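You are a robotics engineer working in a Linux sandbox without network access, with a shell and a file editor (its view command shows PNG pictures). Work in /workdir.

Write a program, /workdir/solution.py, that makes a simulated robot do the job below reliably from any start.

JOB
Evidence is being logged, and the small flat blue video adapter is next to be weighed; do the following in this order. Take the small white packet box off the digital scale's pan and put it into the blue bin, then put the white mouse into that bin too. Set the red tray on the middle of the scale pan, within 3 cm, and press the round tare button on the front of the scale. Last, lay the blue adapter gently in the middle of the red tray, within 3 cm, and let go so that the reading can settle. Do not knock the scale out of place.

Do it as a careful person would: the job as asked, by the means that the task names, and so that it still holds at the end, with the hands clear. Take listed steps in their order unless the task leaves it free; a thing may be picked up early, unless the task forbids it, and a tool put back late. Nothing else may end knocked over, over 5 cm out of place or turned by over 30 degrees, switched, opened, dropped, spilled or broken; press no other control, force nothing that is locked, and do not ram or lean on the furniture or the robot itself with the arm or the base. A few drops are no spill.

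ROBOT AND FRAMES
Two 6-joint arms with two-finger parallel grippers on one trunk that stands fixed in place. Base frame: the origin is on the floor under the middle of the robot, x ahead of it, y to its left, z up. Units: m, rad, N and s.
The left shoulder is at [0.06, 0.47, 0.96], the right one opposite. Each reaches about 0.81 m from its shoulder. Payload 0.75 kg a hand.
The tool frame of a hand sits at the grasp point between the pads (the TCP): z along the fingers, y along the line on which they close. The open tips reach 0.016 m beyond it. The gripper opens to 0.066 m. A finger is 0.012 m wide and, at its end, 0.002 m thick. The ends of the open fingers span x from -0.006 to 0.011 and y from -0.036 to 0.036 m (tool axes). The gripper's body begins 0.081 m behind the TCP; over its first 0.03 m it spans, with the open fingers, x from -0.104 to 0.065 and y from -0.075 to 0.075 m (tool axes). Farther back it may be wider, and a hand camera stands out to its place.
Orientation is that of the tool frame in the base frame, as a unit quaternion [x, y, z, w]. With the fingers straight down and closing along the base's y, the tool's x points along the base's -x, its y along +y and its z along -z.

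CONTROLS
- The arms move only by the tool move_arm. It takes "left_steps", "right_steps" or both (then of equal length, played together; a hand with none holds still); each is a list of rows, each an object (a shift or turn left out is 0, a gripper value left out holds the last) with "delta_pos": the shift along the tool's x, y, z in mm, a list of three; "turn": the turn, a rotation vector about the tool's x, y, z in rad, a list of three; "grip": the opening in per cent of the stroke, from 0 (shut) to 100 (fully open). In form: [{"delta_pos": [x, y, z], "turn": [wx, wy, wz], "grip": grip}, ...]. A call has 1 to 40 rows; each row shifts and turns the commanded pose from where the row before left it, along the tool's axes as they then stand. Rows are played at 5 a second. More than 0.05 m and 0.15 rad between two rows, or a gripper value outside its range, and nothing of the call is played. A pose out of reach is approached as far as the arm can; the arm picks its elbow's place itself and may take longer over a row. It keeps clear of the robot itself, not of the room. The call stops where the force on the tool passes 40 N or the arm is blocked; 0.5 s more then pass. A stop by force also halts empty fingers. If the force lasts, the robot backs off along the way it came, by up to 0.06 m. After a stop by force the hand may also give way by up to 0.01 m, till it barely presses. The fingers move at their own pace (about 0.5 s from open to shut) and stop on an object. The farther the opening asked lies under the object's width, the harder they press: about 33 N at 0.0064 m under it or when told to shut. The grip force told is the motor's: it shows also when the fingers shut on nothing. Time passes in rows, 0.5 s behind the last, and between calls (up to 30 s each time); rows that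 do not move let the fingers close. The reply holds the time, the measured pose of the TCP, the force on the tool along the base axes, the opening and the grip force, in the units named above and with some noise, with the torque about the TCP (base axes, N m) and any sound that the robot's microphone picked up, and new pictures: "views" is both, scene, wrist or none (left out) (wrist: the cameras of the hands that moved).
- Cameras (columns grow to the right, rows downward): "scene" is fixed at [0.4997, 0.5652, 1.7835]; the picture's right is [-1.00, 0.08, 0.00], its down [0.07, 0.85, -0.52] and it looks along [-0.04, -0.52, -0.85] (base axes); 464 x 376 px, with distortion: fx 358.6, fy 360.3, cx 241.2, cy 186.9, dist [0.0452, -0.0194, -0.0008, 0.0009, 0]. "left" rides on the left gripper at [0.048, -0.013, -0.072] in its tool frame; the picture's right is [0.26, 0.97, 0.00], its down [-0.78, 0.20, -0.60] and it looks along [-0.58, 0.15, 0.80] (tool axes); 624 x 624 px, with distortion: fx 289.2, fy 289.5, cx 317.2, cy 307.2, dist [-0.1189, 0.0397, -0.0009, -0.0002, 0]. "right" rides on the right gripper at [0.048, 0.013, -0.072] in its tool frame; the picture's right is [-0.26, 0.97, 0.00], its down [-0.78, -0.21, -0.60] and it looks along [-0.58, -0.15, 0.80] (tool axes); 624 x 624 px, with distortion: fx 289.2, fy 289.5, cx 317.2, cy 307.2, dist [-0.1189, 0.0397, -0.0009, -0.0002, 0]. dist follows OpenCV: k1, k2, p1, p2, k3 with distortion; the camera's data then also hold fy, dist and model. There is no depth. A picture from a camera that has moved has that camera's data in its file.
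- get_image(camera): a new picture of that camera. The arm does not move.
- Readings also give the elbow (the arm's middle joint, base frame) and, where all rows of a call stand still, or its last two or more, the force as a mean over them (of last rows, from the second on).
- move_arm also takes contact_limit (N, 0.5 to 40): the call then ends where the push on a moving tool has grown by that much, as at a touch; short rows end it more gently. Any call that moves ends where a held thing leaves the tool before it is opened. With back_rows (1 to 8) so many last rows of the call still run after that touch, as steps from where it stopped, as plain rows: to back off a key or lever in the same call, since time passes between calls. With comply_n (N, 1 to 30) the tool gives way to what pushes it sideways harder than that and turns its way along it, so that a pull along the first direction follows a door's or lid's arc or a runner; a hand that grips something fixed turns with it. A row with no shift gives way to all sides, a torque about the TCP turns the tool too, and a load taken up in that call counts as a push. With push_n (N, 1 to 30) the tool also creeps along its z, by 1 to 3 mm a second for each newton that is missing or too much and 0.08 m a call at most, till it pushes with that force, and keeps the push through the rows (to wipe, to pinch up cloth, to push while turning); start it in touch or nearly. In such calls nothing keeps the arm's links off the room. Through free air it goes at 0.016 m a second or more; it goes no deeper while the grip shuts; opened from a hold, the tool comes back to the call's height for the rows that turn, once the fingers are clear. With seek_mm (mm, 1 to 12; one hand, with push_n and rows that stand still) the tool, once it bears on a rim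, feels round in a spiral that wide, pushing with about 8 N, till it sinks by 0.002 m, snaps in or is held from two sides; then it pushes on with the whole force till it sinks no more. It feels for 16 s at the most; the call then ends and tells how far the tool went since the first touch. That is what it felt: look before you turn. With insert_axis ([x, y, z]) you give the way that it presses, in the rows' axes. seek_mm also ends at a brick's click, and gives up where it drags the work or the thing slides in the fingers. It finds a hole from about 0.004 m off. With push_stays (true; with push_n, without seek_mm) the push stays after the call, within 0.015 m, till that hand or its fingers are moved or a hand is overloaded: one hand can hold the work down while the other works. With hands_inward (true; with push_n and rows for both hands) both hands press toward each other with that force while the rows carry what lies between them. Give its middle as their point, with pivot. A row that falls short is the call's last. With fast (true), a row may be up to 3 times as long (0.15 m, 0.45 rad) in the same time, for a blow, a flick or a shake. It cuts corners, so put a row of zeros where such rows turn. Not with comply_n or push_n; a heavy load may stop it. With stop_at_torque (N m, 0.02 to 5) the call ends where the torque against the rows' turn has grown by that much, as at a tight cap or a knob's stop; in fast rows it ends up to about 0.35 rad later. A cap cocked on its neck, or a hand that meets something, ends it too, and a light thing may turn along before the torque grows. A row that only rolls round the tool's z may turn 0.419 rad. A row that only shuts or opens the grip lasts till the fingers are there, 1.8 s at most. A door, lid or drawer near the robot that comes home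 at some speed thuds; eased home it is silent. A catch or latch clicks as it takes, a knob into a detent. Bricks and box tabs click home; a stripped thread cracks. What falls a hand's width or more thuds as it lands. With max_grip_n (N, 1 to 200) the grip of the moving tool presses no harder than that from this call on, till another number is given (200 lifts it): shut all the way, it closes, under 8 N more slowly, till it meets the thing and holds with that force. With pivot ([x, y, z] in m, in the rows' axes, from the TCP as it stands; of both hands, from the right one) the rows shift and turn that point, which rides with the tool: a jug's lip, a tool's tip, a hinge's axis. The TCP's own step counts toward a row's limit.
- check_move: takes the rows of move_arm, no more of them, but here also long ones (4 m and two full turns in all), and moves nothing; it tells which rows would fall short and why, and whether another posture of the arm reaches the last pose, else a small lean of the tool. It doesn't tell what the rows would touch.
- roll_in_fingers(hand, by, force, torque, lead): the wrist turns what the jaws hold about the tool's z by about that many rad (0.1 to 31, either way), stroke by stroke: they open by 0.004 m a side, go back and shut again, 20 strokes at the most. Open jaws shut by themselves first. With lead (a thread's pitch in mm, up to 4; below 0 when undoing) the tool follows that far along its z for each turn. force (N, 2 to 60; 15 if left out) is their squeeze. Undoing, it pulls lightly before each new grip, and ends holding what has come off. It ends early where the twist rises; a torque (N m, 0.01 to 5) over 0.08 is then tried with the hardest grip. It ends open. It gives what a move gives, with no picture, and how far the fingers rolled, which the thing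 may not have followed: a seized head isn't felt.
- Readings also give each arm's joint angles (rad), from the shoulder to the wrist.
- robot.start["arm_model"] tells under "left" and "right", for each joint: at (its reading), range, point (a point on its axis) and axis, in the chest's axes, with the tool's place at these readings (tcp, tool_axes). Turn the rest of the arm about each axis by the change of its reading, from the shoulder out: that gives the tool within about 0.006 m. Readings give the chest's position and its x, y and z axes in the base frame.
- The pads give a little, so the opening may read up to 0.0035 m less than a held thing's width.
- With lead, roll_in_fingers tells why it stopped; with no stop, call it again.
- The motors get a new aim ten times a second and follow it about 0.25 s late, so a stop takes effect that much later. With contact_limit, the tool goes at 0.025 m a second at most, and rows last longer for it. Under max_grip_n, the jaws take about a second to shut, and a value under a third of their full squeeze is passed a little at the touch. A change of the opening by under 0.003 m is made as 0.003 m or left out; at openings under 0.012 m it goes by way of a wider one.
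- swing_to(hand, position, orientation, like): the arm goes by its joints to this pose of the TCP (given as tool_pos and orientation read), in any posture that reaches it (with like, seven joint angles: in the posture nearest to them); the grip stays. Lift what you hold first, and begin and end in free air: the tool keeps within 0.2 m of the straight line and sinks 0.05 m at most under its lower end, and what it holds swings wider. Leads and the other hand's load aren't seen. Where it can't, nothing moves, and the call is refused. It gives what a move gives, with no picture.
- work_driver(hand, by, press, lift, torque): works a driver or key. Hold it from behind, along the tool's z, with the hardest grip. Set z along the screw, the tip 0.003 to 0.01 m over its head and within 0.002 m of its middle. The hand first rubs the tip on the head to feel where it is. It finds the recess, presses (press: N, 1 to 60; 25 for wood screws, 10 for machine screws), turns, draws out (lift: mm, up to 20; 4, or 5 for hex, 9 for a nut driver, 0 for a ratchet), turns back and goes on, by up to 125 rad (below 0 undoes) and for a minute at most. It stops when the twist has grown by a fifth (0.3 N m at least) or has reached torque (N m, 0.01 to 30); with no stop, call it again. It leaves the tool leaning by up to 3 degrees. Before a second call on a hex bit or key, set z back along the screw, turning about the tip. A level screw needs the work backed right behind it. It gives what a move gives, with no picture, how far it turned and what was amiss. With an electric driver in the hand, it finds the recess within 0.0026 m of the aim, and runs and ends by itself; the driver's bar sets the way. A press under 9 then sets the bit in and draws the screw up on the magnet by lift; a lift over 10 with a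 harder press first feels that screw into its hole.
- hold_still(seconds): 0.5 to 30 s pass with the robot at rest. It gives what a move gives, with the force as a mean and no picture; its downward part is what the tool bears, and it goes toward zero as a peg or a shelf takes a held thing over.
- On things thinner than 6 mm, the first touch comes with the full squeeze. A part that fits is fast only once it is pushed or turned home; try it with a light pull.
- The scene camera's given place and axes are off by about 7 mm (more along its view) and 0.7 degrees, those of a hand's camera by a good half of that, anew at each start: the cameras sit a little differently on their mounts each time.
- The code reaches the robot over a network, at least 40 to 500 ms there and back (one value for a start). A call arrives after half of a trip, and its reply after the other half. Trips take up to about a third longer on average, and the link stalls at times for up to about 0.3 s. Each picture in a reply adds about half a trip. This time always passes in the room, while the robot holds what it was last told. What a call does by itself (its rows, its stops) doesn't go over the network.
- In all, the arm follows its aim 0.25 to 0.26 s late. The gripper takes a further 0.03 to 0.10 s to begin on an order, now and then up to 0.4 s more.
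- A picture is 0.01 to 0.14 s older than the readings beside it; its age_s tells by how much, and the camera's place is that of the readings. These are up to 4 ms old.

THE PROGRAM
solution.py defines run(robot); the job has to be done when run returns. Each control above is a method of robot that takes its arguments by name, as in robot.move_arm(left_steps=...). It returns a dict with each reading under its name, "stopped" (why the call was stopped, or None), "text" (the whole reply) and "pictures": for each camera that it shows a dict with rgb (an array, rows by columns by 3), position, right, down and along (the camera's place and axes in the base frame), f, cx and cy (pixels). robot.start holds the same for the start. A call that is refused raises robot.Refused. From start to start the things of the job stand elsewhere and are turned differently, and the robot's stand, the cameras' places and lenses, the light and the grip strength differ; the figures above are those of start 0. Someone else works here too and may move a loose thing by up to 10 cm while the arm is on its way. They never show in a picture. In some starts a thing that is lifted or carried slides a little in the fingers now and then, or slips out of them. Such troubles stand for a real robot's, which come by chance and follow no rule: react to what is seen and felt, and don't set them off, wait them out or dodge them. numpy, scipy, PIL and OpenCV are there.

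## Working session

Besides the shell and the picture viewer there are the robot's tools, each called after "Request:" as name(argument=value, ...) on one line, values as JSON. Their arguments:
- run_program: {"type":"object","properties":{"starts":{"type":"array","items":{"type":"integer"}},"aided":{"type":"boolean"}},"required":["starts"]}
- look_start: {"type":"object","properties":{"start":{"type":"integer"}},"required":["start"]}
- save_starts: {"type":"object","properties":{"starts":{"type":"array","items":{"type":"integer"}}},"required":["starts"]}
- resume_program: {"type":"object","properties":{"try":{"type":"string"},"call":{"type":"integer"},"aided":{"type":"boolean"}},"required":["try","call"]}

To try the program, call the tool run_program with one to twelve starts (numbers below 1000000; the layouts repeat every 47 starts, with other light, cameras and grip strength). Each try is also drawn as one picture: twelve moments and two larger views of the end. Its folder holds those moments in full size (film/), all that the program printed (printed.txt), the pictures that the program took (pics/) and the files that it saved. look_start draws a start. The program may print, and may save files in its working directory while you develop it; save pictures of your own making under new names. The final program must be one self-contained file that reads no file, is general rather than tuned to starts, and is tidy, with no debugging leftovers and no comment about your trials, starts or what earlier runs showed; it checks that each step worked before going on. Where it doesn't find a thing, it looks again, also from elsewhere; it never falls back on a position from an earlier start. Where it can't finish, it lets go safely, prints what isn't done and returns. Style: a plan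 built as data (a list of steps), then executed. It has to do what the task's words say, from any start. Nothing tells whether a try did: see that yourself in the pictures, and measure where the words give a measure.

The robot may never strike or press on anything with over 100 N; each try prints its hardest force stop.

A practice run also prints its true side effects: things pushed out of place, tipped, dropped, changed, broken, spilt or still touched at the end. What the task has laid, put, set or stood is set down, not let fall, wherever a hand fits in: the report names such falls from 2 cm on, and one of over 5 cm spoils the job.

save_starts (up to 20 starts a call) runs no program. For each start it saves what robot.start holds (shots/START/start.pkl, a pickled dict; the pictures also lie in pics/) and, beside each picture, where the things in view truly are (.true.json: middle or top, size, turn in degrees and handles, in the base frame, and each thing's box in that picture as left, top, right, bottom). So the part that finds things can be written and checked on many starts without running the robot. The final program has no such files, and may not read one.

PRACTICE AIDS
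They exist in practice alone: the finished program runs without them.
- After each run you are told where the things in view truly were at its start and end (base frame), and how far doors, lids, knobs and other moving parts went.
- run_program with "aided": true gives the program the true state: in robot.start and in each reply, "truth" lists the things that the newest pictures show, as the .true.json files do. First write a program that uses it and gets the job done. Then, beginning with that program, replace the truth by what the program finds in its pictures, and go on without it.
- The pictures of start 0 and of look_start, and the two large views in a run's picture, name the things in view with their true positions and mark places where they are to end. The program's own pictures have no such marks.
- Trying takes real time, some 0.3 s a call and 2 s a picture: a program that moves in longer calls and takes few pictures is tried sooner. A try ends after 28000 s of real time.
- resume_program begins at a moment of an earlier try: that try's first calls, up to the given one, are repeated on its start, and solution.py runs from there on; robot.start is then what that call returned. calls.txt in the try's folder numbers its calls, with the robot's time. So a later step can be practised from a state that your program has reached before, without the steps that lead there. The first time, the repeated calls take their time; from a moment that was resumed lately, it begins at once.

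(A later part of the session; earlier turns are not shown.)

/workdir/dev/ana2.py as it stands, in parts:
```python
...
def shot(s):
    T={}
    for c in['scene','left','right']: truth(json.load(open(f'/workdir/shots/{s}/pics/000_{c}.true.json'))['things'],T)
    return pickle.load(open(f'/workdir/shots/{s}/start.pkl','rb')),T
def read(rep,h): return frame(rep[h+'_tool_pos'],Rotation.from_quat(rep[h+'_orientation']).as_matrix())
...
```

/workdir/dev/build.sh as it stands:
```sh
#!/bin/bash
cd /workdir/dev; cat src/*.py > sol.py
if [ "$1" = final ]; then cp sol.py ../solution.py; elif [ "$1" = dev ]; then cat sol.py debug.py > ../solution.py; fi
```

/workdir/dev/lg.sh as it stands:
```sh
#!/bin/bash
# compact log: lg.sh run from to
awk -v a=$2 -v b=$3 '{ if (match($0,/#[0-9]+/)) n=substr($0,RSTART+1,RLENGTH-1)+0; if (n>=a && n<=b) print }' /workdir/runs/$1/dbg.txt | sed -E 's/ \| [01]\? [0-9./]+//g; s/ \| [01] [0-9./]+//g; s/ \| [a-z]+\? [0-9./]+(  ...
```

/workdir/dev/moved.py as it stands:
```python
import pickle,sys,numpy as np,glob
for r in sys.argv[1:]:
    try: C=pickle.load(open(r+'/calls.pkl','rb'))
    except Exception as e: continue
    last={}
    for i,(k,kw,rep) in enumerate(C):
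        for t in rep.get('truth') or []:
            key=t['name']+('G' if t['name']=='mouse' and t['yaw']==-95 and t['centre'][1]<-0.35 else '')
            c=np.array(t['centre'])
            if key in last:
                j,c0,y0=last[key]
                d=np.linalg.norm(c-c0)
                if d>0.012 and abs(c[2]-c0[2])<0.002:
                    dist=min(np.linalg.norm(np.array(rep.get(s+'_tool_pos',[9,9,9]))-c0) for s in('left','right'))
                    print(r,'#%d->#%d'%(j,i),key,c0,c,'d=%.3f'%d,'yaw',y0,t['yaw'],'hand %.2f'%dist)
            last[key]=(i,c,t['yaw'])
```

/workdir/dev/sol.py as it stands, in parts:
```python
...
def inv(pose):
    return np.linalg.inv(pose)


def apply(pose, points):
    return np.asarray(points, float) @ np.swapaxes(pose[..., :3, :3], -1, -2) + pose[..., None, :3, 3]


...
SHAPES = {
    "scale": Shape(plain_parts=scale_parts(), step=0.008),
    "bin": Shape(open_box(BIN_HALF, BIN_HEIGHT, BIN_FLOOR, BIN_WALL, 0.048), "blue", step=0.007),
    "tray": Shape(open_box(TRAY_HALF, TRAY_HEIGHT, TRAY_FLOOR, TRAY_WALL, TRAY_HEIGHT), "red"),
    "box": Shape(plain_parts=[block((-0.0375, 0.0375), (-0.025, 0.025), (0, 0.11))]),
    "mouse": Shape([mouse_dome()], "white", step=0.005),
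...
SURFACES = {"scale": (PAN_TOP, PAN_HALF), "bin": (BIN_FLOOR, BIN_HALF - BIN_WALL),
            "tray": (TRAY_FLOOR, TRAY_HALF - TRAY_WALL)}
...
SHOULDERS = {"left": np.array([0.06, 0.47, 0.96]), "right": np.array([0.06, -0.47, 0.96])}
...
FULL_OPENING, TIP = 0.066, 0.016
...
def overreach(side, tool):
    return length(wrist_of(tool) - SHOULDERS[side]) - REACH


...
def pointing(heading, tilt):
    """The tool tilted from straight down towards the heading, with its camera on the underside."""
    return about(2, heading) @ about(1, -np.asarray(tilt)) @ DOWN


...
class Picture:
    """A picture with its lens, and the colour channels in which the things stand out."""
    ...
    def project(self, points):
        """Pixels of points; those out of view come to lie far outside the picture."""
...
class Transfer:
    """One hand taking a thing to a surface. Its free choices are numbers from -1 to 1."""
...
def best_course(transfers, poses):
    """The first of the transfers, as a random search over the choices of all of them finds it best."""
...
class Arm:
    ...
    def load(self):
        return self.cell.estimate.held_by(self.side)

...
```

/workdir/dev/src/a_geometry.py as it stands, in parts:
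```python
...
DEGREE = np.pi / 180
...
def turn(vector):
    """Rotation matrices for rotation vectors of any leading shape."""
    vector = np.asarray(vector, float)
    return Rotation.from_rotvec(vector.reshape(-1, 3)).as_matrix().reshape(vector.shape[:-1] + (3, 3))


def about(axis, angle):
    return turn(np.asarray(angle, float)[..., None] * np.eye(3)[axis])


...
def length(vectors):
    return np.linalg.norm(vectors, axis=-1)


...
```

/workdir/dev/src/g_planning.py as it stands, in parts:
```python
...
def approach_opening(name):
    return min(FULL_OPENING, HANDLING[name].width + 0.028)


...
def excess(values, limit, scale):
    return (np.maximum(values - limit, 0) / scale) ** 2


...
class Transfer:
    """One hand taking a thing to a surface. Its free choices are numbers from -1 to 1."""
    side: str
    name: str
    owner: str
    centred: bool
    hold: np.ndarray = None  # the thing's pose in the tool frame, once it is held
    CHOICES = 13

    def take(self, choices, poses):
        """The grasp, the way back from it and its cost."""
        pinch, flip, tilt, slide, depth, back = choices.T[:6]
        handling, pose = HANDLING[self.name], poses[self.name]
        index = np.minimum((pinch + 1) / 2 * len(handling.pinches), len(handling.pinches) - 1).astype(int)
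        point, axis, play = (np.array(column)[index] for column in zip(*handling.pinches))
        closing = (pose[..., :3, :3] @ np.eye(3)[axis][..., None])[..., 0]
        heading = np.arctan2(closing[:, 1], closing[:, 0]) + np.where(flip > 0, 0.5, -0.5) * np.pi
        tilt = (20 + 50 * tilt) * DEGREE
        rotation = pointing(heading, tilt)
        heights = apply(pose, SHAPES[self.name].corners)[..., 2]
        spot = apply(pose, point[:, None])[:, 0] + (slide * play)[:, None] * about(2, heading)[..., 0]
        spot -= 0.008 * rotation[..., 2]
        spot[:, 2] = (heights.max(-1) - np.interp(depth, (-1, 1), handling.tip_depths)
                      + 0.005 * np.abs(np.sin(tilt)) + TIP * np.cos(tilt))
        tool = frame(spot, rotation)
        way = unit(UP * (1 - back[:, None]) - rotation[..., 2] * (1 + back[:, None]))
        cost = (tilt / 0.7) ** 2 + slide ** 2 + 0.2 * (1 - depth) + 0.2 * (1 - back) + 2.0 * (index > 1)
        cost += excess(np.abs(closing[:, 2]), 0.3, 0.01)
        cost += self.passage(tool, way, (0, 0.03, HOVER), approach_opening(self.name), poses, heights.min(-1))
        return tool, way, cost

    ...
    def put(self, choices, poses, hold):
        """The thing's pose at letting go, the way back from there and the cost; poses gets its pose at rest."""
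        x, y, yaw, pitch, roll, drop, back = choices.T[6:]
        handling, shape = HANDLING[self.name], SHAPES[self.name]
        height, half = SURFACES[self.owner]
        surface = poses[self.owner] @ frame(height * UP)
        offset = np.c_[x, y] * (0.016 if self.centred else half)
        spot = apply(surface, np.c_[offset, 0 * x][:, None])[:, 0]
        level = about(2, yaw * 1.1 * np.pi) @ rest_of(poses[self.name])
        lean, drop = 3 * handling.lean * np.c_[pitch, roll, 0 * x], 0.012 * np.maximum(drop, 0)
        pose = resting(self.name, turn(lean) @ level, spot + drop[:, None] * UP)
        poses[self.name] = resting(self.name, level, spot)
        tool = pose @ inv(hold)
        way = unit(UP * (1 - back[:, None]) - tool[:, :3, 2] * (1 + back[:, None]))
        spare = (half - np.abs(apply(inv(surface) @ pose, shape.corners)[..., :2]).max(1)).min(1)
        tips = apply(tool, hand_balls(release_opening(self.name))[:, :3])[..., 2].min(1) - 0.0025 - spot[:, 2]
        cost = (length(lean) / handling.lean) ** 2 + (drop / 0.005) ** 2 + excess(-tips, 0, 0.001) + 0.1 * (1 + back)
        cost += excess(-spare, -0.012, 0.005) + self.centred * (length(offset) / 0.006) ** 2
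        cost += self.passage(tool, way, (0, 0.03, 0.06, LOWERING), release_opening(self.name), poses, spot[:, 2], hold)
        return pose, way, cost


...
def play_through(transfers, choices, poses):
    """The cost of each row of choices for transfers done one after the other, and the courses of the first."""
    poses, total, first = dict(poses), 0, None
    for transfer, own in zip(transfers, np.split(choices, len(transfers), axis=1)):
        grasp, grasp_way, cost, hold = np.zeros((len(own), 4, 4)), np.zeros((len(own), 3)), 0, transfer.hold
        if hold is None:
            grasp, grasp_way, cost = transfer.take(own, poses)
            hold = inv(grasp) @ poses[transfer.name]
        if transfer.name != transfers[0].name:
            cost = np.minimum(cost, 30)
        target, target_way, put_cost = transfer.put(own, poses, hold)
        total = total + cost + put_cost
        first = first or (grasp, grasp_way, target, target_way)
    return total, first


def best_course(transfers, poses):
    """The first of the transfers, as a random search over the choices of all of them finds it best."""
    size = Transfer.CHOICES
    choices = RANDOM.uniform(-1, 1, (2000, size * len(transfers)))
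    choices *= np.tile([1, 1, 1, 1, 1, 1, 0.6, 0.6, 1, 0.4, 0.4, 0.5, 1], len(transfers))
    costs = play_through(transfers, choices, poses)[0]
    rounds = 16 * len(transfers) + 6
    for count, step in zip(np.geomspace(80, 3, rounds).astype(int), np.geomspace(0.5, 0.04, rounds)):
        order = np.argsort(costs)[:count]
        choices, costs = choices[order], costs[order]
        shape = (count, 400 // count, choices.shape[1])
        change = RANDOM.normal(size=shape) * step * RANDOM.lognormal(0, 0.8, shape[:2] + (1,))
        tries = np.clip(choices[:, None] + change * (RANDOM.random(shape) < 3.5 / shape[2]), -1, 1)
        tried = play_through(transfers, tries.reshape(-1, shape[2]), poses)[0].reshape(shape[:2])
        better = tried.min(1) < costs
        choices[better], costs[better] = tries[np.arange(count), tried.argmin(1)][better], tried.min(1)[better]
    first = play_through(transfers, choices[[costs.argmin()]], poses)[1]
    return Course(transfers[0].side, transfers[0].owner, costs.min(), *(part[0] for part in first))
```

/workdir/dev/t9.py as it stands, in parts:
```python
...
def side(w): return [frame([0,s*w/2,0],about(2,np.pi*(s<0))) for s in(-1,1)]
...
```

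```bash
cd /workdir; sed -i "s/            key=t\['name'\]/            if 'centre' not in t: continue\n            key=t['name']/" dev/moved.py; python3 dev/moved.py runs/*; python3 - <<'E'
import pickle
C=pickle.load(open('/workdir/runs/010_start7/calls.pkl','rb'))
for t in C[0][2]['truth']: print(t)
E
```

```text
{'name': 'screen wipes box', 'centre': [0.51, 0.04, 1.0], 'size': [0.075, 0.05, 0.11], 'yaw': 180.0, 'tilt': 0, 'foot_top_z': [0.945, 1.055]}
{'name': 'parts bin', 'centre': [0.56, -0.179, 0.885], 'size': [0.17, 0.21, 0.09], 'yaw': 94.0, 'tilt': 0, 'foot_top_z': [0.84, 0.93]}
{'name': 'mouse', 'centre': [0.372, -0.305, 0.857], 'size': [0.062, 0.108, 0.035], 'yaw': -92.0, 'tilt': 0, 'foot_top_z': [0.84, 0.875]}
{'name': 'reject tray', 'centre': [0.435, -0.394, 0.852], 'size': [0.16, 0.08, 0.025], 'yaw': 180.0, 'tilt': 0, 'foot_top_z': [0.84, 0.865]}
{'name': 'parcel scale pan', 'top': [0.51, 0.11, 0.945], 'size': [0.296, 0.22], 'yaw': -90.0}
{'name': 'parcel scale tare button', 'centre': [0.346, 0.05, 0.904], 'handles': [[0.346, 0.05, 0.906]], 'moves': 'slides', 'axis': [0.51, 0.0, -0.86], 'now': -0.0, 'shut_open': [0.0, 0.002]}
{'name': 'video adapter', 'centre': [0.538, 0.392, 0.848], 'size': [0.04, 0.052, 0.016], 'yaw': 94.0, 'tilt': 0, 'foot_top_z': [0.84, 0.856]}
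{'name': 'note pad', 'centre': [0.45, 0.7, 0.87], 'size': [0.076, 0.076, 0.006], 'yaw': -160.0, 'tilt': 0, 'foot_top_z': [0.867, 0.873]}
{'name': 'second near repair desk laptop lid', 'centre': [0.57, 0.67, 0.864], 'handles': [[0.562, 0.791, 0.864]], 'moves': 'turns', 'axis': [1.0, 0.07, 0.0], 'pivot': [0.579, 0.548, 0.861], 'now': -0.0, 'shut_open': [0.0, 130.0]}
{'name': 'laptop', 'centre': [0.57, 0.67, 0.849], 'size': [0.38, 0.25, 0.018], 'yaw': -176.0, 'tilt': 0, 'foot_top_z': [0.84, 0.858]}
{'name': 'parcel scale', 'centre': [0.49, 0.11, 1.05], 'size': [0.32, 0.36, 0.42], 'yaw': -90.0, 'tilt': 0, 'foot_top_z': [0.84, 1.26]}
{'name': 'laptop power adapter', 'centre': [0.63, 0.66, 0.887], 'size': [0.12, 0.06, 0.04], 'yaw': -172.0, 'tilt': 0, 'foot_top_z': [0.867, 0.907]}Traceback (most recent call last):
  File "/workdir/dev/moved.py", line 17, in <module>
    last[key]=(i,c,t['yaw'])
                   ~^^^^^^^
KeyError: 'yaw'
```

```bash
cd /workdir; sed -i "s/if 'centre' not in t: continue/if 'centre' not in t or 'yaw' not in t: continue/" dev/moved.py; python3 dev/moved.py runs/*
```

```text
runs/010_start2 #26->#27 mouse [ 0.364 -0.139  0.857] [ 0.382 -0.188  0.857] d=0.052 yaw -71.0 -70.0 hand 0.07
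runs/010_start2 #28->#29 mouse [ 0.386 -0.199  0.858] [ 0.391 -0.214  0.857] d=0.016 yaw -70.0 -71.0 hand 0.07
runs/010_start23 #33->#34 mouse [ 0.462 -0.207  0.857] [ 0.449 -0.272  0.857] d=0.066 yaw 93.0 94.0 hand 0.06
runs/010_start7 #18->#19 screen wipes box [ 0.617 -0.189  0.997] [ 0.572 -0.162  0.997] d=0.052 yaw -96.0 173.0 hand 0.07
runs/010_start7 #104->#105 laptop power adapter [0.634 0.669 0.887] [0.724 0.595 0.887] d=0.117 yaw -175.0 -131.0 hand 0.08
```

```bash
cd /workdir; bash dev/lg.sh 010_start2 20 36 200; echo; bash dev/lg.sh 010_start23 28 42 200
```

```text
 #20 t63 r n4 to [ 0.618 -0.23 0.938] err [ 0. -0.1 -0.3] 0.3 F[-13.8,-7.2,1.4] w49.2
#21 look right [] 0.7s | box 1.00/0.9 (3 3 1 y1 t5/5) | bin 1.00/0.2 (1 1 -0 y1)
 #22 t66 r n1 to [ 0.622 -0.231 0.933] err [0. 0.2 0.6] 0.3 F[-11.8,-5.9,3.1] w49.2
 #23 t68 r n9 to [ 0.632 -0.232 0.919] err [-0. 1.7 4.3] 0.4 F[-13.2,-5.0,4.9] w49.2 touch
 #24 grip 62 -> 62.2 force 0.0
 #25 t73 r n10 to [ 0.553 -0.224 0.985] err [-0.6 -0.4 -1.9] 0.6 F[10.9,8.2,-5.7] w62.2
#26 look right ['box'] 1.8s | box 1.00/1.0 (2 3 0 y1) | bin 1.00/0.5 (1 1 -0 y1)
plan [('r', 'mouse', 'bin')] cost 1.1 tilt 4 target [ 0.556 -0.221 0.85 ] lean 7 2.3s
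 #27 t81 r n14 to [ 0.361 -0.139 0.922] err [1. 0.7 2.2] 0.8 F[1.5,0.6,6.5] w66.0
#28 look right ['mouse'] 5.7s | box 0.87/0.5 (3 3 0 y0) | bin 1.00/0.5 (2 2 -0 y0) | mou 0.96/0.9 (-1 4 0 y2)
SETBACK the mouse is not where it was
plan [('r', 'mouse', 'bin')] cost 1.4 tilt 16 target [ 0.56 -0.22 0.849] lean 6 2.2s
 #29 t91 r n4 to [ 0.373 -0.199 0.922] err [-1.4 -1.1 -0.2] 0.3 F[10.5,11.7,-1.3] w66.0
#30 look right ['mouse'] 7.0s | box 1.00/1.0 (3 3 0 y0) | bin 0.98/0.5 (3 1 -0 y0) | tra 1.00/0.4 (0 1 0 y0) | mou 0.94/1.0 (1 0 1 y1)
 #31 t100 r n2 to [ 0.381 -0.218 0.922] err [ 0.1 -0.3 -1. ] 0.3 F[11.7,10.6,-1.7] w66.0
 #32 t102 r n3 to [ 0.384 -0.217 0.893] err [ 1.1 -0.4 -0.4] 0.4 F[-0.2,0.9,6.0] w66.0
#33 look right ['mouse'] 8.5s | box 1.00/0.8 (2 2 -0 y-0) | bin 0.99/0.6 (3 2 -0 y0) | mou 0.85/1.0 (1 0 1 y1)
 #34 t112 r n1 to [ 0.385 -0.217 0.886] err [-0.3 -0.1 0.8] 0.1 F[0.1,-0.4,6.6] w66.0
 #35 t114 r n8 to [ 0.388 -0.215 0.858] err [0.3 0.8 0.2] 0.5 F[-0.5,1.4,6.7] w66.0
 #36 grip 0 -> 60.7 force 22.5

#28 look right [] 0.8s | box 1.00/0.7 (8 9 3 y1 t1/1)
 #29 t81 r n1 to [ 0.611 -0.287 0.931] err [-0.3 0.2 -0.2] 0.3 F[3.9,1.0,5.2] w49.3
 #30 t83 r n9 to [ 0.611 -0.287 0.913] err [2.5 0.9 8. ] 1.1 F[3.9,2.8,11.9] w49.3 touch
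 #31 grip 62 -> 62.1 force 0.0
 #32 t87 r n10 to [ 0.614 -0.286 1.021] err [0.1 0.9 2.5] 0.3 F[-1.3,0.2,-9.0] w62.1
#33 look right ['box'] 2.0s | box 1.00/0.5 (9 10 0 y0) | bin 0.66/0.5 (9 -5 -0 y-178)
plan [('r', 'mouse', 'bin')] cost 61.6 tilt 55 target [ 0.651 -0.38 0.865] lean 22 2.3s
 #34 t96 r n15 to [ 0.411 -0.203 0.892] err [-1.4 -0.8 -1.5] 0.8 F[-8.2,-8.0,3.6] w65.9
#35 look right ['mouse'] 9.4s | sca 0.87/0.3 (4 10 -0 y0) | box 1.00/0.3 (8 9 0 y1) | bin! 0.24/0.7 (9 -6 0 y-178) | mou 0.88/0.8 (19 3 1 y-170)
SETBACK the mouse is not where it was
plan [('r', 'mouse', 'bin')] cost 0.6 tilt 13 target [ 0.655 -0.384 0.847] lean 3 2.8s
 #36 t112 r n10 to [ 0.45 -0.274 0.921] err [-3. -1.7 0.4] 0.9 F[-13.8,-7.2,-2.4] w65.9
#37 look right ['mouse'] 7.7s | box 1.00/0.4 (8 9 0 y0) | bin 1.00/0.5 (12 8 -1 y1) | mou 0.89/1.0 (9 7 2 y1)
SETBACK the mouse is not where it was
plan [('r', 'mouse', 'bin')] cost 3.1 tilt 5 target [ 0.647 -0.367 0.851] lean 9 2.1s
 #38 t129 r n29 to [ 0.454 -0.266 0.923] err [-1.6 -0.1 1.3] 0.5 F[15.3,7.8,-0.3] w65.9
#39 look right ['mouse'] 5.2s | mou 0.98/1.0 (6 7 2 y-0)
 #40 t136 r n1 to [ 0.451 -0.265 0.923] err [0.9 0.7 0.4] 0.3 F[16.0,9.5,-0.6] w65.9
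 #41 t137 r n3 to [ 0.454 -0.265 0.893] err [-0.9 0.7 -1.1] 0.4 F[2.5,1.8,6.6] w65.9
#42 look right ['mouse'] 8.7s | mou 0.92/1.0 (6 7 2 y-0)
```

```bash
cd /workdir; cat dev/mont.py; python3 - <<'E'
import cv2,numpy as np
ims=[cv2.imread(f) for f in ['runs/010_start23/v033.jpg','runs/010_start7/v059.jpg']]
cv2.imwrite('dev/m1.png',np.hstack(ims))
E
```

```text
import sys,cv2,numpy as np
def mont(files,cols,out,scale=1.0,labels=None):
    ims=[cv2.imread(f) if isinstance(f,str) else f for f in files]
    h=max(i.shape[0] for i in ims);w=max(i.shape[1] for i in ims)
    rows=(len(ims)+cols-1)//cols
    M=np.zeros((rows*h,cols*w,3),np.uint8)
    for k,i in enumerate(ims):
        i=i.copy()
        if labels: cv2.putText(i,str(labels[k]),(5,20),0,0.6,(0,255,255),2)
        M[k//cols*h:k//cols*h+i.shape[0],k%cols*w:k%cols*w+i.shape[1]]=i
    if scale!=1: M=cv2.resize(M,None,fx=scale,fy=scale,interpolation=cv2.INTER_AREA if scale<1 else cv2.INTER_CUBIC)
    cv2.imwrite(out,M)
if __name__=='__main__':
    mont(sys.argv[4:],int(sys.argv[1]),sys.argv[2],float(sys.argv[3]),[ '/'.join(f.split('/')[-3:]).replace('/pics','').replace('.png','') for f in sys.argv[4:]])
```

View /workdir/dev/m1.png

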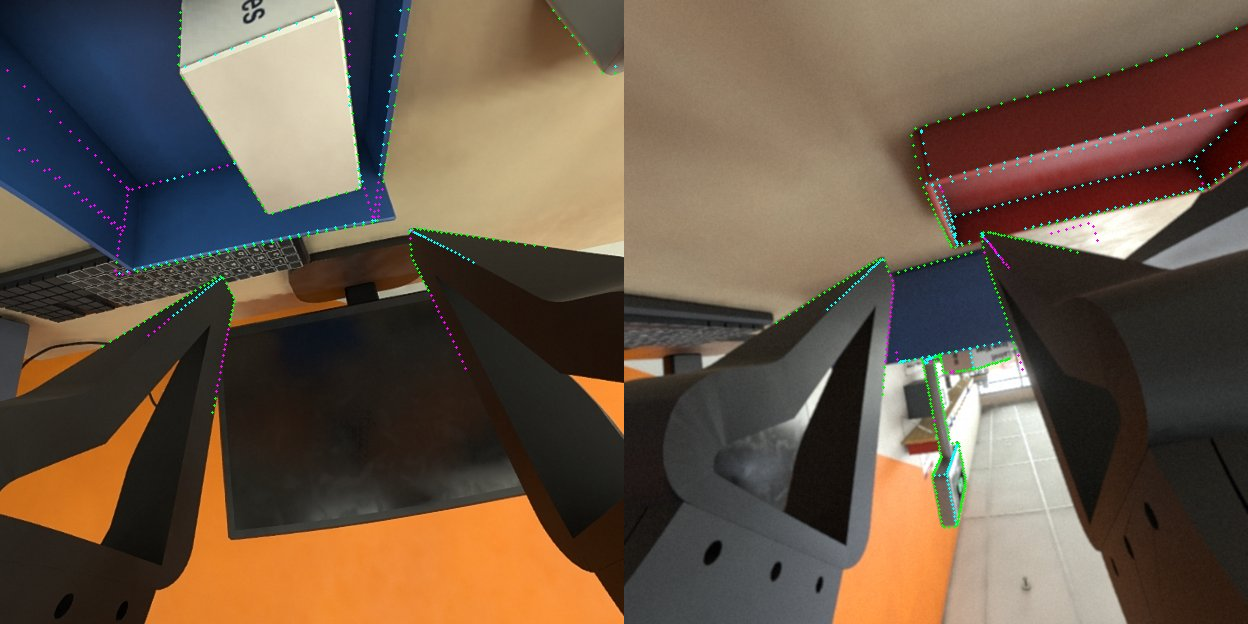

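```bash
cd /workdir; cat > dev/y1.py <<'E'
import sys,pickle,numpy as np,cv2
sys.path.insert(0,'/workdir/dev')
from sol import *
def load(run):
    C=pickle.load(open(f'/workdir/runs/{run}/calls.pkl','rb'))
    for c in C:
        for p in c[2].get('pictures',{}).values(): p['rgb']=cv2.imdecode(p['rgb'],1)
    return C
if __name__=='__main__':
    tiles=[]
    for run,n in [('010_start31',20),('010_start7',17),('010_start7',48),('010_start45',3)]:
        C=load(run);p=Picture('scene',C[n][2]['pictures']['scene'])
        t=[t for t in C[n][2]['truth'] if t['name']=='parts bin'][0]
        u=p.project(apply(inv(p.pose),[t['centre']]))[0].astype(int)
        sl=np.s_[max(0,u[1]-55):u[1]+55,max(0,u[0]-55):u[0]+55]
        a=cv2.resize(p.rgb[sl][...,::-1],(300,300),interpolation=cv2.INTER_CUBIC)
        b=cv2.resize(cv2.cvtColor((p.channels['blue'][sl]/1.3*255).astype(np.uint8),8),(300,300),interpolation=cv2.INTER_CUBIC)
        tiles.append(np.vstack([a,b]))
    cv2.imwrite('/workdir/dev/m1.png',np.hstack(tiles))
E
OMP_NUM_THREADS=1 python3 dev/y1.py
```

```text
(no output)
```

View /workdir/dev/m1.png

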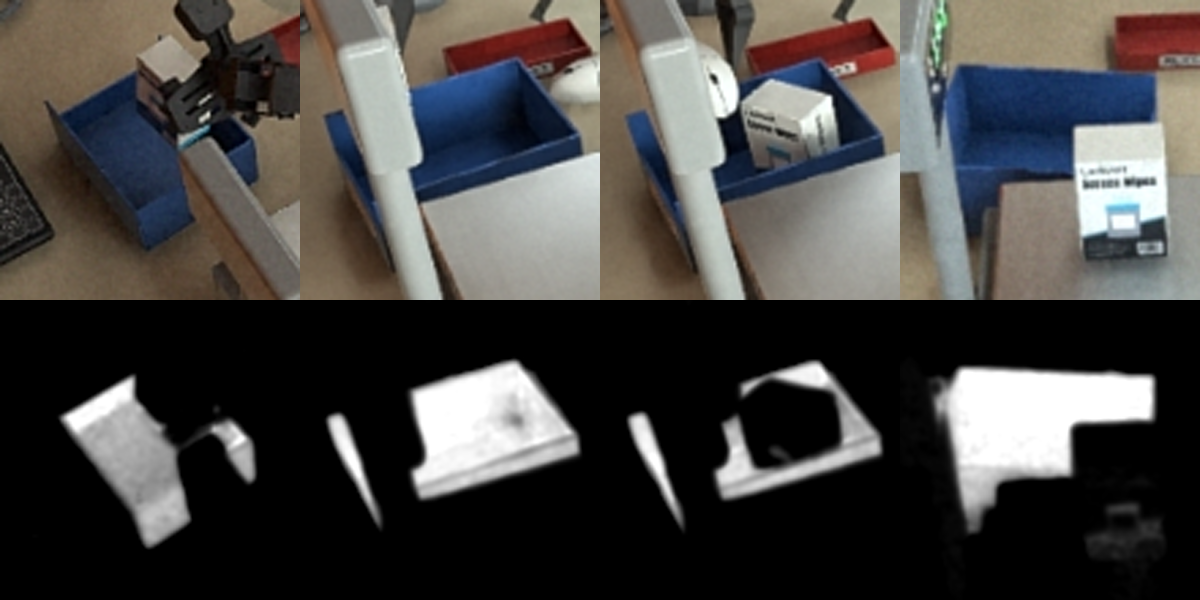

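```bash
cd /workdir; for r in 010_start31 010_start45 010_start0; do echo == $r; grep -E '^plan|SETBACK' runs/$r/dbg.txt | cut -c1-150; python3 - <<E
import pickle
C=pickle.load(open('/workdir/runs/$r/calls.pkl','rb'))
print([(t['name'][-7:],t['centre'][:2],t['yaw']) for t in C[0][2]['truth'] if t['name'] in ('parts bin','mouse','reject tray','video adapter','screen wipes box')])
E
done; cat dev/u3.py
```

```text
== 010_start31
plan [('l', 'box', 'bin')] cost 2.8 tilt 46 target [ 0.602 -0.038  0.845] lean 1 2.1s
plan [('l', 'box', 'bin'), ('l', 'mouse', 'bin')] cost 73.1 tilt 90 target [ 0.586 -0.065  0.857] lean 8 5.6s
SETBACK the bin is not where it was
plan [('l', 'box', 'bin'), ('l', 'mouse', 'bin')] cost 44.5 tilt 90 target [ 0.553 -0.065  0.845] lean 1 6.1s
plan [('l', 'mouse', 'bin')] cost 40.3 tilt 39 target [ 0.546 -0.024  0.861] lean 22 2.1s
plan [('r', 'mouse', 'bin')] cost 43.6 tilt 30 target [ 0.551 -0.04   0.859] lean 22 2.1s
plan [('l', 'mouse', 'scale'), ('r', 'mouse', 'bin')] cost 72.3 tilt 22 target [0.447 0.199 0.95 ] lean 4 7.8s
plan [('r', 'mouse', 'scale'), ('l', 'mouse', 'bin')] cost 58.0 tilt 41 target [0.453 0.196 0.967] lean 28 7.4s
plan [('l', 'mouse', 'bin')] cost 41.5 tilt 90 target [0.568 0.01  0.86 ] lean 23 1.8s
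SETBACK the bin is not where it was
plan [('l', 'mouse', 'bin')] cost 37.8 tilt 90 target [ 0.553 -0.012  0.863] lean 21 1.6s
plan [('l', 'tray', 'scale')] cost 0.7 tilt 28 target [0.513 0.309 0.945] lean 0 3.2s
plan [('l', 'tray', 'scale')] cost 0.0 tilt 90 target [0.513 0.31  0.945] lean 0 2.3s
plan [('l', 'adapter', 'tray')] cost 27.1 tilt 57 target [0.516 0.302 0.957] lean 3 3.0s
plan [('l', 'adapter', 'tray')] cost 2.9 tilt 90 target [0.515 0.302 0.957] lean 3 2.2s
[('pes box', [0.51, 0.24], 180.0), ('rts bin', [0.604, -0.054], 5.0), ('mouse', [0.367, 0.065], 144.0), ('ct tray', [0.401, -0.104], 180.0), ('adapter', [0.534, 0.514], -109.0), ('mouse', [0.52, -0.4], -95.0)]
== 010_start45
plan [('l', 'box', 'bin')] cost 1.9 tilt 47 target [ 0.618 -0.006  0.845] lean 1 1.9s
plan [('l', 'box', 'bin'), ('l', 'mouse', 'bin')] cost 49.8 tilt 90 target [0.661 0.024 0.848] lean 5 5.5s
SETBACK the left arm was stopped
plan [('l', 'mouse', 'bin')] cost 19.5 tilt 9 target [ 0.604 -0.045  0.875] lean 39 2.3s
plan [('r', 'mouse', 'bin')] cost 36.4 tilt 48 target [ 0.579 -0.06   0.861] lean 20 2.3s
plan [('l', 'mouse', 'scale'), ('r', 'mouse', 'bin')] cost 37.7 tilt 5 target [0.5   0.163 0.948] lean 5 7.6s
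plan [('r', 'mouse', 'scale'), ('l', 'mouse', 'bin')] cost 34.0 tilt 37 target [0.491 0.162 0.969] lean 32 7.1s
SETBACK the mouse is not where it was
plan [('l', 'mouse', 'bin')] cost 21.4 tilt 11 target [ 0.592 -0.037  0.877] lean 36 2.3s
plan [('r', 'mouse', 'bin')] cost 34.8 tilt 11 target [ 0.591 -0.061  0.863] lean 22 2.1s
plan [('l', 'mouse', 'scale'), ('r', 'mouse', 'bin')] cost 38.7 tilt 1 target [0.496 0.165 0.949] lean 5 7.1s
plan [('r', 'mouse', 'scale'), ('l', 'mouse', 'bin')] cost 22.8 tilt 43 target [0.508 0.161 0.962] lean 21 6.7s
plan [('l', 'mouse', 'bin')] cost 19.4 tilt 90 target [ 0.592 -0.038  0.873] lean 36 1.6s
SETBACK the bin is not where it was
plan [('l', 'mouse', 'bin')] cost 61.4 tilt 90 target [ 0.591 -0.017  0.863] lean 34 1.5s
SETBACK the left arm was stopped
plan [('l', 'mouse', 'bin')] cost 61.7 tilt 90 target [ 0.587 -0.009  0.872] lean 33 1.7s
plan [('r', 'tray', 'scale'), ('l', 'tray', 'scale')] cost 10.7 tilt 54 target [0.519 0.201 0.949] lean 3 8.2s
plan [('r', 'tray', 'scale'), ('l', 'tray', 'scale')] cost 4.4 tilt 90 target [0.517 0.198 0.95 ] lean 3 8.6s
plan [('l', 'tray', 'scale')] cost 0.1 tilt 0 target [0.562 0.261 0.945] lean 0 2.8s
plan [('l', 'tray', 'scale')] cost 0.0 tilt 90 target [0.563 0.262 0.945] lean 0 2.4s
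plan [('l', 'adapter', 'tray')] cost 0.7 tilt 12 target [0.566 0.269 0.951] lean 0 3.3s
plan [('l', 'adapter', 'tray')] cost 0.4 tilt 90 target [0.569 0.268 0.951] lean 0 1.8s
SETBACK the adapter slipped out of the fingers
plan [('l', 'adapter', 'tray')] cost 0.9 tilt 21 target [0.568 0.267 0.951] lean 0 2.1s
plan [('l', 'adapter', 'tray')] cost 0.4 tilt 90 target [0.567 0.268 0.951] lean 0 2.7s
[('pes box', [0.56, 0.19], 180.0), ('rts bin', [0.639, -0.016], -100.0), ('mouse', [0.389, 0.013], -10.0), ('ct tray', [0.484, -0.255], 180.0), ('adapter', [0.466, 0.465], -165.0)]
== 010_start0
plan [('l', 'box', 'bin')] cost 21.8 tilt 60 target [ 0.607 -0.09   0.857] lean 4 2.0s
plan [('r', 'box', 'bin')] cost 1549.3 tilt 70 target [ 0.652 -0.13   0.859] lean 11 1.9s
plan [('l', 'box', 'scale'), ('r', 'box', 'bin')] cost 3.3 tilt 35 target [0.494 0.049 0.944] lean 0 6.1s
plan [('r', 'box', 'scale'), ('l', 'box', 'bin')] cost 1581.9 tilt 70 target [0.486 0.072 0.948] lean 7 6.1s
plan [('l', 'box', 'scale'), ('r', 'box', 'bin')] cost 2.7 tilt 90 target [0.493 0.053 0.945] lean 0 5.2s
plan [('l', 'box', 'bin')] cost 13.7 tilt 69 target [ 0.613 -0.089  0.857] lean 9 2.1s
plan [('r', 'box', 'bin')] cost 1.6 tilt 48 target [ 0.658 -0.075  0.845] lean 0 1.9s
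plan [('r', 'box', 'bin'), ('r', 'mouse', 'bin')] cost 28.5 tilt 90 target [ 0.645 -0.079  0.845] lean 1 5.9s
plan [('l', 'mouse', 'bin')] cost 23058.0 tilt 11 target [ 0.574 -0.092  0.888] lean 42 2.1s
plan [('r', 'mouse', 'bin')] cost 31.6 tilt 22 target [ 0.603 -0.147  0.856] lean 10 2.0s
plan [('l', 'mouse', 'scale'), ('r', 'mouse', 'bin')] cost 22699.4 tilt 6 target [0.499 0.132 0.956] lean 17 6.9s
plan [('r', 'mouse', 'scale'), ('l', 'mouse', 'bin')] cost 241.1 tilt 27 target [0.523 0.071 0.967] lean 26 7.0s
plan [('r', 'mouse', 'bin')] cost 23.9 tilt 90 target [ 0.577 -0.155  0.854] lean 12 1.5s
SETBACK the mouse slipped out of the fingers
plan [('r', 'tray', 'scale')] cost 8.0 tilt 50 target [0.561 0.158 0.947] lean 1 2.1s
plan [('r', 'tray', 'scale')] cost 2.2 tilt 90 target [0.56  0.157 0.949] lean 2 2.1s
plan [('l', 'adapter', 'tray')] cost 0.8 tilt 14 target [0.567 0.151 0.951] lean 0 2.4s
plan [('l', 'adapter', 'tray')] cost 0.3 tilt 90 target [0.567 0.15  0.951] lean 0 2.3s
[('pes box', [0.56, 0.09], 180.0), ('rts bin', [0.63, -0.12], -180.0), ('mouse', [0.414, -0.161], -63.0), ('ct tray', [0.486, -0.307], -180.0), ('adapter', [0.557, 0.387], 149.0)]
from ana2 import *
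import sys
def desc(c,name,poses):
    t=np.degrees(np.arccos(-c.grasp[2,2]));hold=inv(c.grasp)@poses[name];tool=c.target@inv(hold)
    low=apply(c.target,SHAPES[name].corners)[:,2].min()-(poses[c.owner][2,3]+SURFACES[c.owner][0])
    return '%s %5.1f t%2.0f l%2.0f d%2.0f'%(c.side[0],c.cost,t,np.degrees(np.arccos(min(1,c.target[2,2]))),low*1000)
def settle(n,c,P): P[n]=resting(n,about(2,np.arctan2(c.target[1,0],c.target[0,0])),np.r_[middle(n,c.target)[:2],P[c.owner][2,3]+SURFACES[c.owner][0]])
for s in eval(sys.argv[1]):
    st,P=shot(s);t=time.time();out='%2d '%s
    if len(P)<6: print(s,'missing');continue
    for n,o,ce in(('box','bin',False),('mouse','bin',False),('tray','scale',True),('adapter','tray',True)):
        side='left' if n=='adapter' else 'right'
        c=best_course([Transfer(side,n,o,ce)],P);out+='| %s '%n[:3]+desc(c,n,P)
        if c.cost>12:
            opts=[best_course([Transfer(a,n,'scale',False),Transfer(other_side(a),n,o,ce)],P) for a in(['left'] if o=='bin' else ['right'])]
            r=opts[0];out+=' R:'+desc(r,n,P)
            if r.cost<c.cost:
                settle(n,r,P);side=other_side(r.side)
                c=best_course([Transfer(side,n,o,ce)],P);out+=' >'+desc(c,n,P)
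        if n=='box':
            c=best_course([Transfer(side,n,o,ce),Transfer(side,'mouse',o,ce)],P);out+=' J:'+desc(c,n,P)
        settle(n,c,P)
    print(out,'%.0fs'%(time.time()-t),flush=True)
```

```bash
cd /workdir/dev; cat ana2.py; cat > y2.py <<'E'
from ana2 import *
import sys
def desc(c,name,poses):
    t=np.degrees(np.arccos(-c.grasp[2,2]));hold=inv(c.grasp)@poses[name];tool=c.target@inv(hold)
    low=apply(c.target,SHAPES[name].corners)[:,2].min()-(poses[c.owner][2,3]+SURFACES[c.owner][0])
    return '%s %5.1f t%2.0f l%2.0f d%2.0f r%3.0f'%(c.side[0],c.cost,t,np.degrees(np.arccos(min(1,c.target[2,2]))),low*1000,overreach(c.side,tool)*1000)
for s in eval(sys.argv[1]):
    st,P=shot(s);t=time.time();out='%2d '%s
    if len(P)<6: print(s,'missing');continue
    P.pop('box')
    out+='bin %.2f %.2f y%4.0f dist %.2f '%(*P['bin'][:2,3],np.degrees(np.arctan2(P['bin'][1,0],P['bin'][0,0])),length((P['bin'][:3,3]-SHOULDERS['right'])[:2]))
    c=best_course([Transfer('right','mouse','bin',False)],P);out+=desc(c,'mouse',P)
    if c.cost>8:
        c=best_course([Transfer('left','mouse','bin',False)],P);out+=' | '+desc(c,'mouse',P)
    print(out,flush=True)
E
export OMP_NUM_THREADS=1; bash build.sh; (python3 y2.py "range(0,47,2)" > /tmp/a.txt &  python3 y2.py "range(1,47,2)" > /tmp/b.txt; wait); sort -n /tmp/a.txt /tmp/b.txt
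```

```text
from sol import *
import sol,pickle,json,time
np.set_printoptions(precision=3,suppress=True,linewidth=200)
NAMES={'parcel scale':'scale','parts bin':'bin','reject tray':'tray','screen wipes box':'box','mouse':'mouse','video adapter':'adapter'}
def truth(things,out=None):
    out={} if out is None else out
    for t in things:
        n=NAMES.get(t['name'])
        if n is None: continue
        if n=='mouse' and abs(t['centre'][0]-0.52)<0.06 and t['yaw']==-95 and t['centre'][1]<-0.35: continue
        T=frame([*t['centre'][:2],t['foot_top_z'][0]],about(2,np.radians(t['yaw'])))
        if n=='scale': T=T@frame([0,0.02,0],about(2,np.pi/2))
        if n=='adapter': T=T@frame([0,0.006,0])
        out[n]=T
    return out
def shot(s):
    T={}
    for c in['scene','left','right']: truth(json.load(open(f'/workdir/shots/{s}/pics/000_{c}.true.json'))['things'],T)
    return pickle.load(open(f'/workdir/shots/{s}/start.pkl','rb')),T
def read(rep,h): return frame(rep[h+'_tool_pos'],Rotation.from_quat(rep[h+'_orientation']).as_matrix())
def fresh(st):
    e=Estimate()
    for h in SHOULDERS:
        e.read_arm(h,read(st,h));e.openings[h]=st[h+'_gripper_width'];e.mounts[h]=inv(read(st,h))@Picture(h,st['pictures'][h]).pose
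    return e
def draw(view,z=1,names=None):
    pic=view.picture
    im=cv2.resize(pic.rgb[...,::-1],None,fx=z,fy=z,interpolation=cv2.INTER_CUBIC);B=view.bodies()
    for n,e in view.edges(names or list(B)).items():
        e.search(4);tot=e.pull(B[n][1],1.5)[1]
        for u,f,o in zip(e.pixels,tot,e.outline): cv2.circle(im,tuple(np.round((u+.5)*z-.5).astype(int)),1,((0,255,0) if o else (255,255,0)) if f>0.2 else (255,0,255),-1)
    return im
def err(n,a,b):
    g=gap(b,a);per={'box':180,'tray':180}.get(n,360);y=(np.degrees(g[5])+per/2)%per-per/2
    return '%4.0f %4.0f %3.0f %4.0f'%(*(g[:3]*1000),y)
 0 bin 0.63 -0.12 y-180 dist 0.67 r   5.8 t28 l11 d 0 r -4
 1 bin 0.58 -0.27 y-180 dist 0.56 r   0.0 t 0 l 0 d 0 r-20
 2 bin 0.60 -0.22 y -94 dist 0.60 r   0.2 t 4 l 2 d 0 r-30
 3 bin 0.64 -0.28 y-176 dist 0.61 r   0.9 t11 l 6 d 0 r -9
 4 bin 0.58 -0.17 y-180 dist 0.60 r   0.2 t10 l 2 d 0 r-11
 5 bin 0.64 -0.20 y -96 dist 0.64 r   0.5 t15 l 2 d 0 r-11
 6 bin 0.69 -0.14 y   3 dist 0.71 r   7.1 t20 l16 d 0 r -3
 7 bin 0.56 -0.18 y  94 dist 0.58 r   1.7 t 8 l 0 d 0 r-16
 8 bin 0.59 -0.23 y  -2 dist 0.58 r   0.2 t 9 l 1 d 0 r-30
 9 bin 0.63 -0.21 y-160 dist 0.63 r   1.8 t14 l 6 d 1 r -6
10 bin 0.64 -0.20 y  -7 dist 0.65 r   1.3 t23 l 2 d 0 r -7
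11 bin 0.60 -0.12 y -80 dist 0.65 r   0.8 t18 l 2 d 0 r-11
12 bin 0.58 -0.18 y  82 dist 0.59 r   0.3 t 7 l 4 d 0 r-13
13 bin 0.60 -0.20 y   0 dist 0.61 r   0.3 t13 l 1 d 0 r-13
14 bin 0.62 -0.23 y -78 dist 0.61 r   0.3 t13 l 1 d 0 r-14
15 bin 0.58 -0.17 y 180 dist 0.60 r   2.1 t24 l 5 d 0 r-20
16 bin 0.52 -0.20 y  -9 dist 0.54 r   0.9 t16 l 1 d 0 r-93
17 bin 0.59 -0.20 y-151 dist 0.60 r   0.4 t12 l 1 d 0 r-11
18 bin 0.63 -0.27 y  16 dist 0.61 r   0.5 t12 l 3 d 0 r-10
19 bin 0.61 -0.19 y 165 dist 0.62 r   0.9 t15 l 4 d 1 r-12
20 bin 0.61 -0.19 y   5 dist 0.62 r   0.5 t14 l 2 d 0 r-11
21 bin 0.57 -0.17 y  97 dist 0.59 r   3.8 t 1 l 3 d 0 r-11
22 bin 0.62 -0.22 y 158 dist 0.62 r   0.4 t18 l 2 d 0 r-11
23 bin 0.63 -0.34 y 176 dist 0.58 r  62.7 t56 l10 d 1 r-72 | l 29047.2 t70 l35 d12 r 61
24 bin 0.61 -0.27 y -10 dist 0.58 r   0.1 t 2 l 1 d 0 r-12
25 bin 0.58 -0.17 y-180 dist 0.60 r   0.3 t13 l 1 d 0 r-11
26 bin 0.65 -0.11 y  87 dist 0.69 r   8.4 t24 l22 d 1 r -2 | l 5281.6 t61 l 3 d12 r  1
27 bin 0.61 -0.27 y-165 dist 0.59 r   0.2 t13 l 1 d 0 r-13
28 bin 0.62 -0.23 y -80 dist 0.60 r   0.1 t 2 l 1 d 0 r-20
29 bin 0.60 -0.18 y 107 dist 0.62 r   0.5 t 9 l 3 d 0 r-11
30 bin 0.61 -0.11 y-179 dist 0.66 r   5.7 t 4 l13 d 3 r -7
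31 bin 0.60 -0.05 y   5 dist 0.68 r   5.0 t29 l 9 d 3 r -3
32 bin 0.63 -0.23 y -96 dist 0.62 r   0.3 t 4 l 2 d 0 r-11
33 bin 0.65 -0.22 y   4 dist 0.64 r   1.5 t19 l 3 d 0 r -6
34 bin 0.67 -0.17 y  -4 dist 0.68 r   3.7 t13 l 9 d 3 r -6
35 bin 0.58 -0.17 y 180 dist 0.60 r   0.5 t 1 l 4 d 0 r-12
36 bin 0.62 -0.18 y   0 dist 0.63 r   3.9 t29 l 5 d 0 r-13
37 bin 0.59 -0.19 y 166 dist 0.60 r   0.3 t 2 l 3 d 0 r-11
38 bin 0.65 -0.20 y   7 dist 0.65 r   1.7 t22 l 4 d 0 r -7
39 bin 0.64 -0.28 y 169 dist 0.61 r   1.2 t19 l 2 d 0 r-12
40 bin 0.61 -0.09 y -93 dist 0.67 r   1.9 t18 l 4 d 1 r -7
41 bin 0.59 -0.12 y  93 dist 0.64 r   1.8 t 4 l 4 d 1 r-11
42 bin 0.60 -0.23 y  84 dist 0.59 r   0.1 t 7 l 0 d 0 r-11
43 bin 0.56 -0.20 y 180 dist 0.57 r   0.0 t 1 l 0 d 0 r-17
44 bin 0.62 -0.24 y 178 dist 0.60 r   0.2 t15 l 1 d 0 r-12
45 bin 0.64 -0.02 y-100 dist 0.74 r  13.9 t10 l29 d 7 r -2 | l  16.1 t17 l29 d 4 r -0
46 bin 0.61 -0.22 y-174 dist 0.60 r   0.3 t16 l 2 d 0 r-12
```

```bash
cd /workdir/dev; cp -r src old/src_a; python3 - <<'E'
import re
p='src/g_planning.py';s=open(p).read()
s=s.replace("CHOICES = 13","CHOICES = 14")
s=s.replace("pinch, flip, tilt, slide, depth, back = choices.T[:6]","pinch, flip, tilt, slide, depth, back, bank = choices.T[:7]")
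s=s.replace("""        tilt = (20 + 50 * tilt) * DEGREE
        rotation = pointing(heading, tilt)
""","""        tilt, bank = (20 + 50 * tilt) * DEGREE, 1.5 * handling.lean * bank
        rotation = turn(bank[:, None] * about(2, heading)[..., 0]) @ pointing(heading, tilt)
""")
s=s.replace("""                      + 0.005 * np.abs(np.sin(tilt)) + TIP * np.cos(tilt))
""","""                      + 0.005 * np.abs(np.sin(tilt)) + TIP * np.cos(tilt)
                      + np.abs(np.sin(bank)) * approach_opening(self.name) / 2)
""")
s=s.replace("""        cost += excess(np.abs(closing[:, 2]), 0.3, 0.01)
""","""        cost += (3 * bank / handling.lean) ** 2 + excess(np.abs(closing[:, 2]), 0.3, 0.01)
""")
s=s.replace("choices.T[6:]","choices.T[7:]")
s=s.replace("np.tile([1, 1, 1, 1, 1, 1, 0.6, 0.6, 1, 0.4, 0.4, 0.5, 1]","np.tile([1, 1, 1, 1, 1, 1, 0.3, 0.6, 0.6, 1, 0.4, 0.4, 0.5, 1]")
s=s.replace("cost = np.minimum(cost, 30)","cost = np.minimum(cost, 10 + np.log1p(cost))")
open(p,'w').write(s)
E
bash build.sh; cat > y3.py <<'E'
from ana2 import *
import sys
def opt(transfers,poses,cross,rounds,batch,top=80,s0=0.5,s1=0.04,k=3.5,seed=0):
    R=np.random.default_rng(seed)
    size = Transfer.CHOICES;n=len(transfers)
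    choices = R.uniform(-1, 1, (2000, size * n))
    choices *= np.tile([1, 1, 1, 1, 1, 1, 0.3, 0.6, 0.6, 1, 0.4, 0.4, 0.5, 1], n)
    costs = play_through(transfers, choices, poses)[0]
    for count, step in zip(np.geomspace(top, 3, rounds).astype(int), np.geomspace(s0, s1, rounds)):
        order = np.argsort(costs)[:count]
        choices, costs = choices[order], costs[order]
        shape = (count, batch // count, choices.shape[1])
        change = R.normal(size=shape) * step * R.lognormal(0, 0.8, shape[:2] + (1,))
        tries = np.clip(choices[:, None] + change * (R.random(shape) < k / shape[2]), -1, 1)
        if cross and n>1:
            other=choices[R.integers(count,size=shape[:2])]
            mask=np.repeat(R.random(shape[:2]+(n,))<cross,size,-1)
            tries=np.where(mask,other,tries)
        tried = play_through(transfers, tries.reshape(-1, shape[2]), poses)[0].reshape(shape[:2])
        better = tried.min(1) < costs
        choices[better], costs[better] = tries[np.arange(count), tried.argmin(1)][better], tried.min(1)[better]
    return costs.min(),choices[costs.argmin()]
if __name__=='__main__':
  for s,side in eval(sys.argv[1]):
    st,P=shot(s);T=[Transfer(side,'box','bin',False),Transfer('right','mouse','bin',False)]
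    for kw in [dict(cross=0,rounds=38,batch=400),dict(cross=0.1,rounds=38,batch=400),dict(cross=0.1,rounds=76,batch=200),dict(cross=0.05,rounds=150,batch=400,top=200)]:
        t=time.time();print(s,side,kw,np.array([opt(T,P,seed=i,**kw)[0] for i in range(3)]).round(1),'%.1fs'%((time.time()-t)/3),flush=True)
E
export OMP_NUM_THREADS=1; (python3 y3.py "[(31,'left'),(45,'left')]" > /tmp/a.txt &  python3 y3.py "[(6,'left'),(36,'right')]" > /tmp/b.txt; wait); cat /tmp/a.txt /tmp/b.txt; python3 y2.py "[23]"
```

```text
31 left {'cross': 0, 'rounds': 38, 'batch': 400} [ 8.  21.2 10. ] 5.9s
31 left {'cross': 0.1, 'rounds': 38, 'batch': 400} [ 7.1  7.3 15.6] 5.7s
31 left {'cross': 0.1, 'rounds': 76, 'batch': 200} [ 9.5 21.9 26.8] 5.8s
31 left {'cross': 0.05, 'rounds': 150, 'batch': 400, 'top': 200} [5.5 8.1 5.7] 21.0s
45 left {'cross': 0, 'rounds': 38, 'batch': 400} [42.7 42.5 41.4] 6.5s
45 left {'cross': 0.1, 'rounds': 38, 'batch': 400} [32.  43.9 33.9] 6.2s
45 left {'cross': 0.1, 'rounds': 76, 'batch': 200} [35.4 29.  40. ] 6.7s
45 left {'cross': 0.05, 'rounds': 150, 'batch': 400, 'top': 200} [28.7 34.6 36. ] 20.3s
6 left {'cross': 0, 'rounds': 38, 'batch': 400} [146.3 179.8 187.3] 6.9s
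6 left {'cross': 0.1, 'rounds': 38, 'batch': 400} [150.5 131.9 179.3] 5.6s
6 left {'cross': 0.1, 'rounds': 76, 'batch': 200} [100.4 171.8 133.3] 6.0s
6 left {'cross': 0.05, 'rounds': 150, 'batch': 400, 'top': 200} [ 89.3  97.9 120.9] 20.7s
36 right {'cross': 0, 'rounds': 38, 'batch': 400} [16.7 12.3 15.2] 6.1s
36 right {'cross': 0.1, 'rounds': 38, 'batch': 400} [9.3 9.8 8.8] 6.1s
36 right {'cross': 0.1, 'rounds': 76, 'batch': 200} [10.7 13.4 18.4] 6.5s
36 right {'cross': 0.05, 'rounds': 150, 'batch': 400, 'top': 200} [8.3 7.7 7.7] 20.5s
23 bin 0.63 -0.34 y 176 dist 0.58 r   7.9 t 7 l 4 d 1 r-13
```

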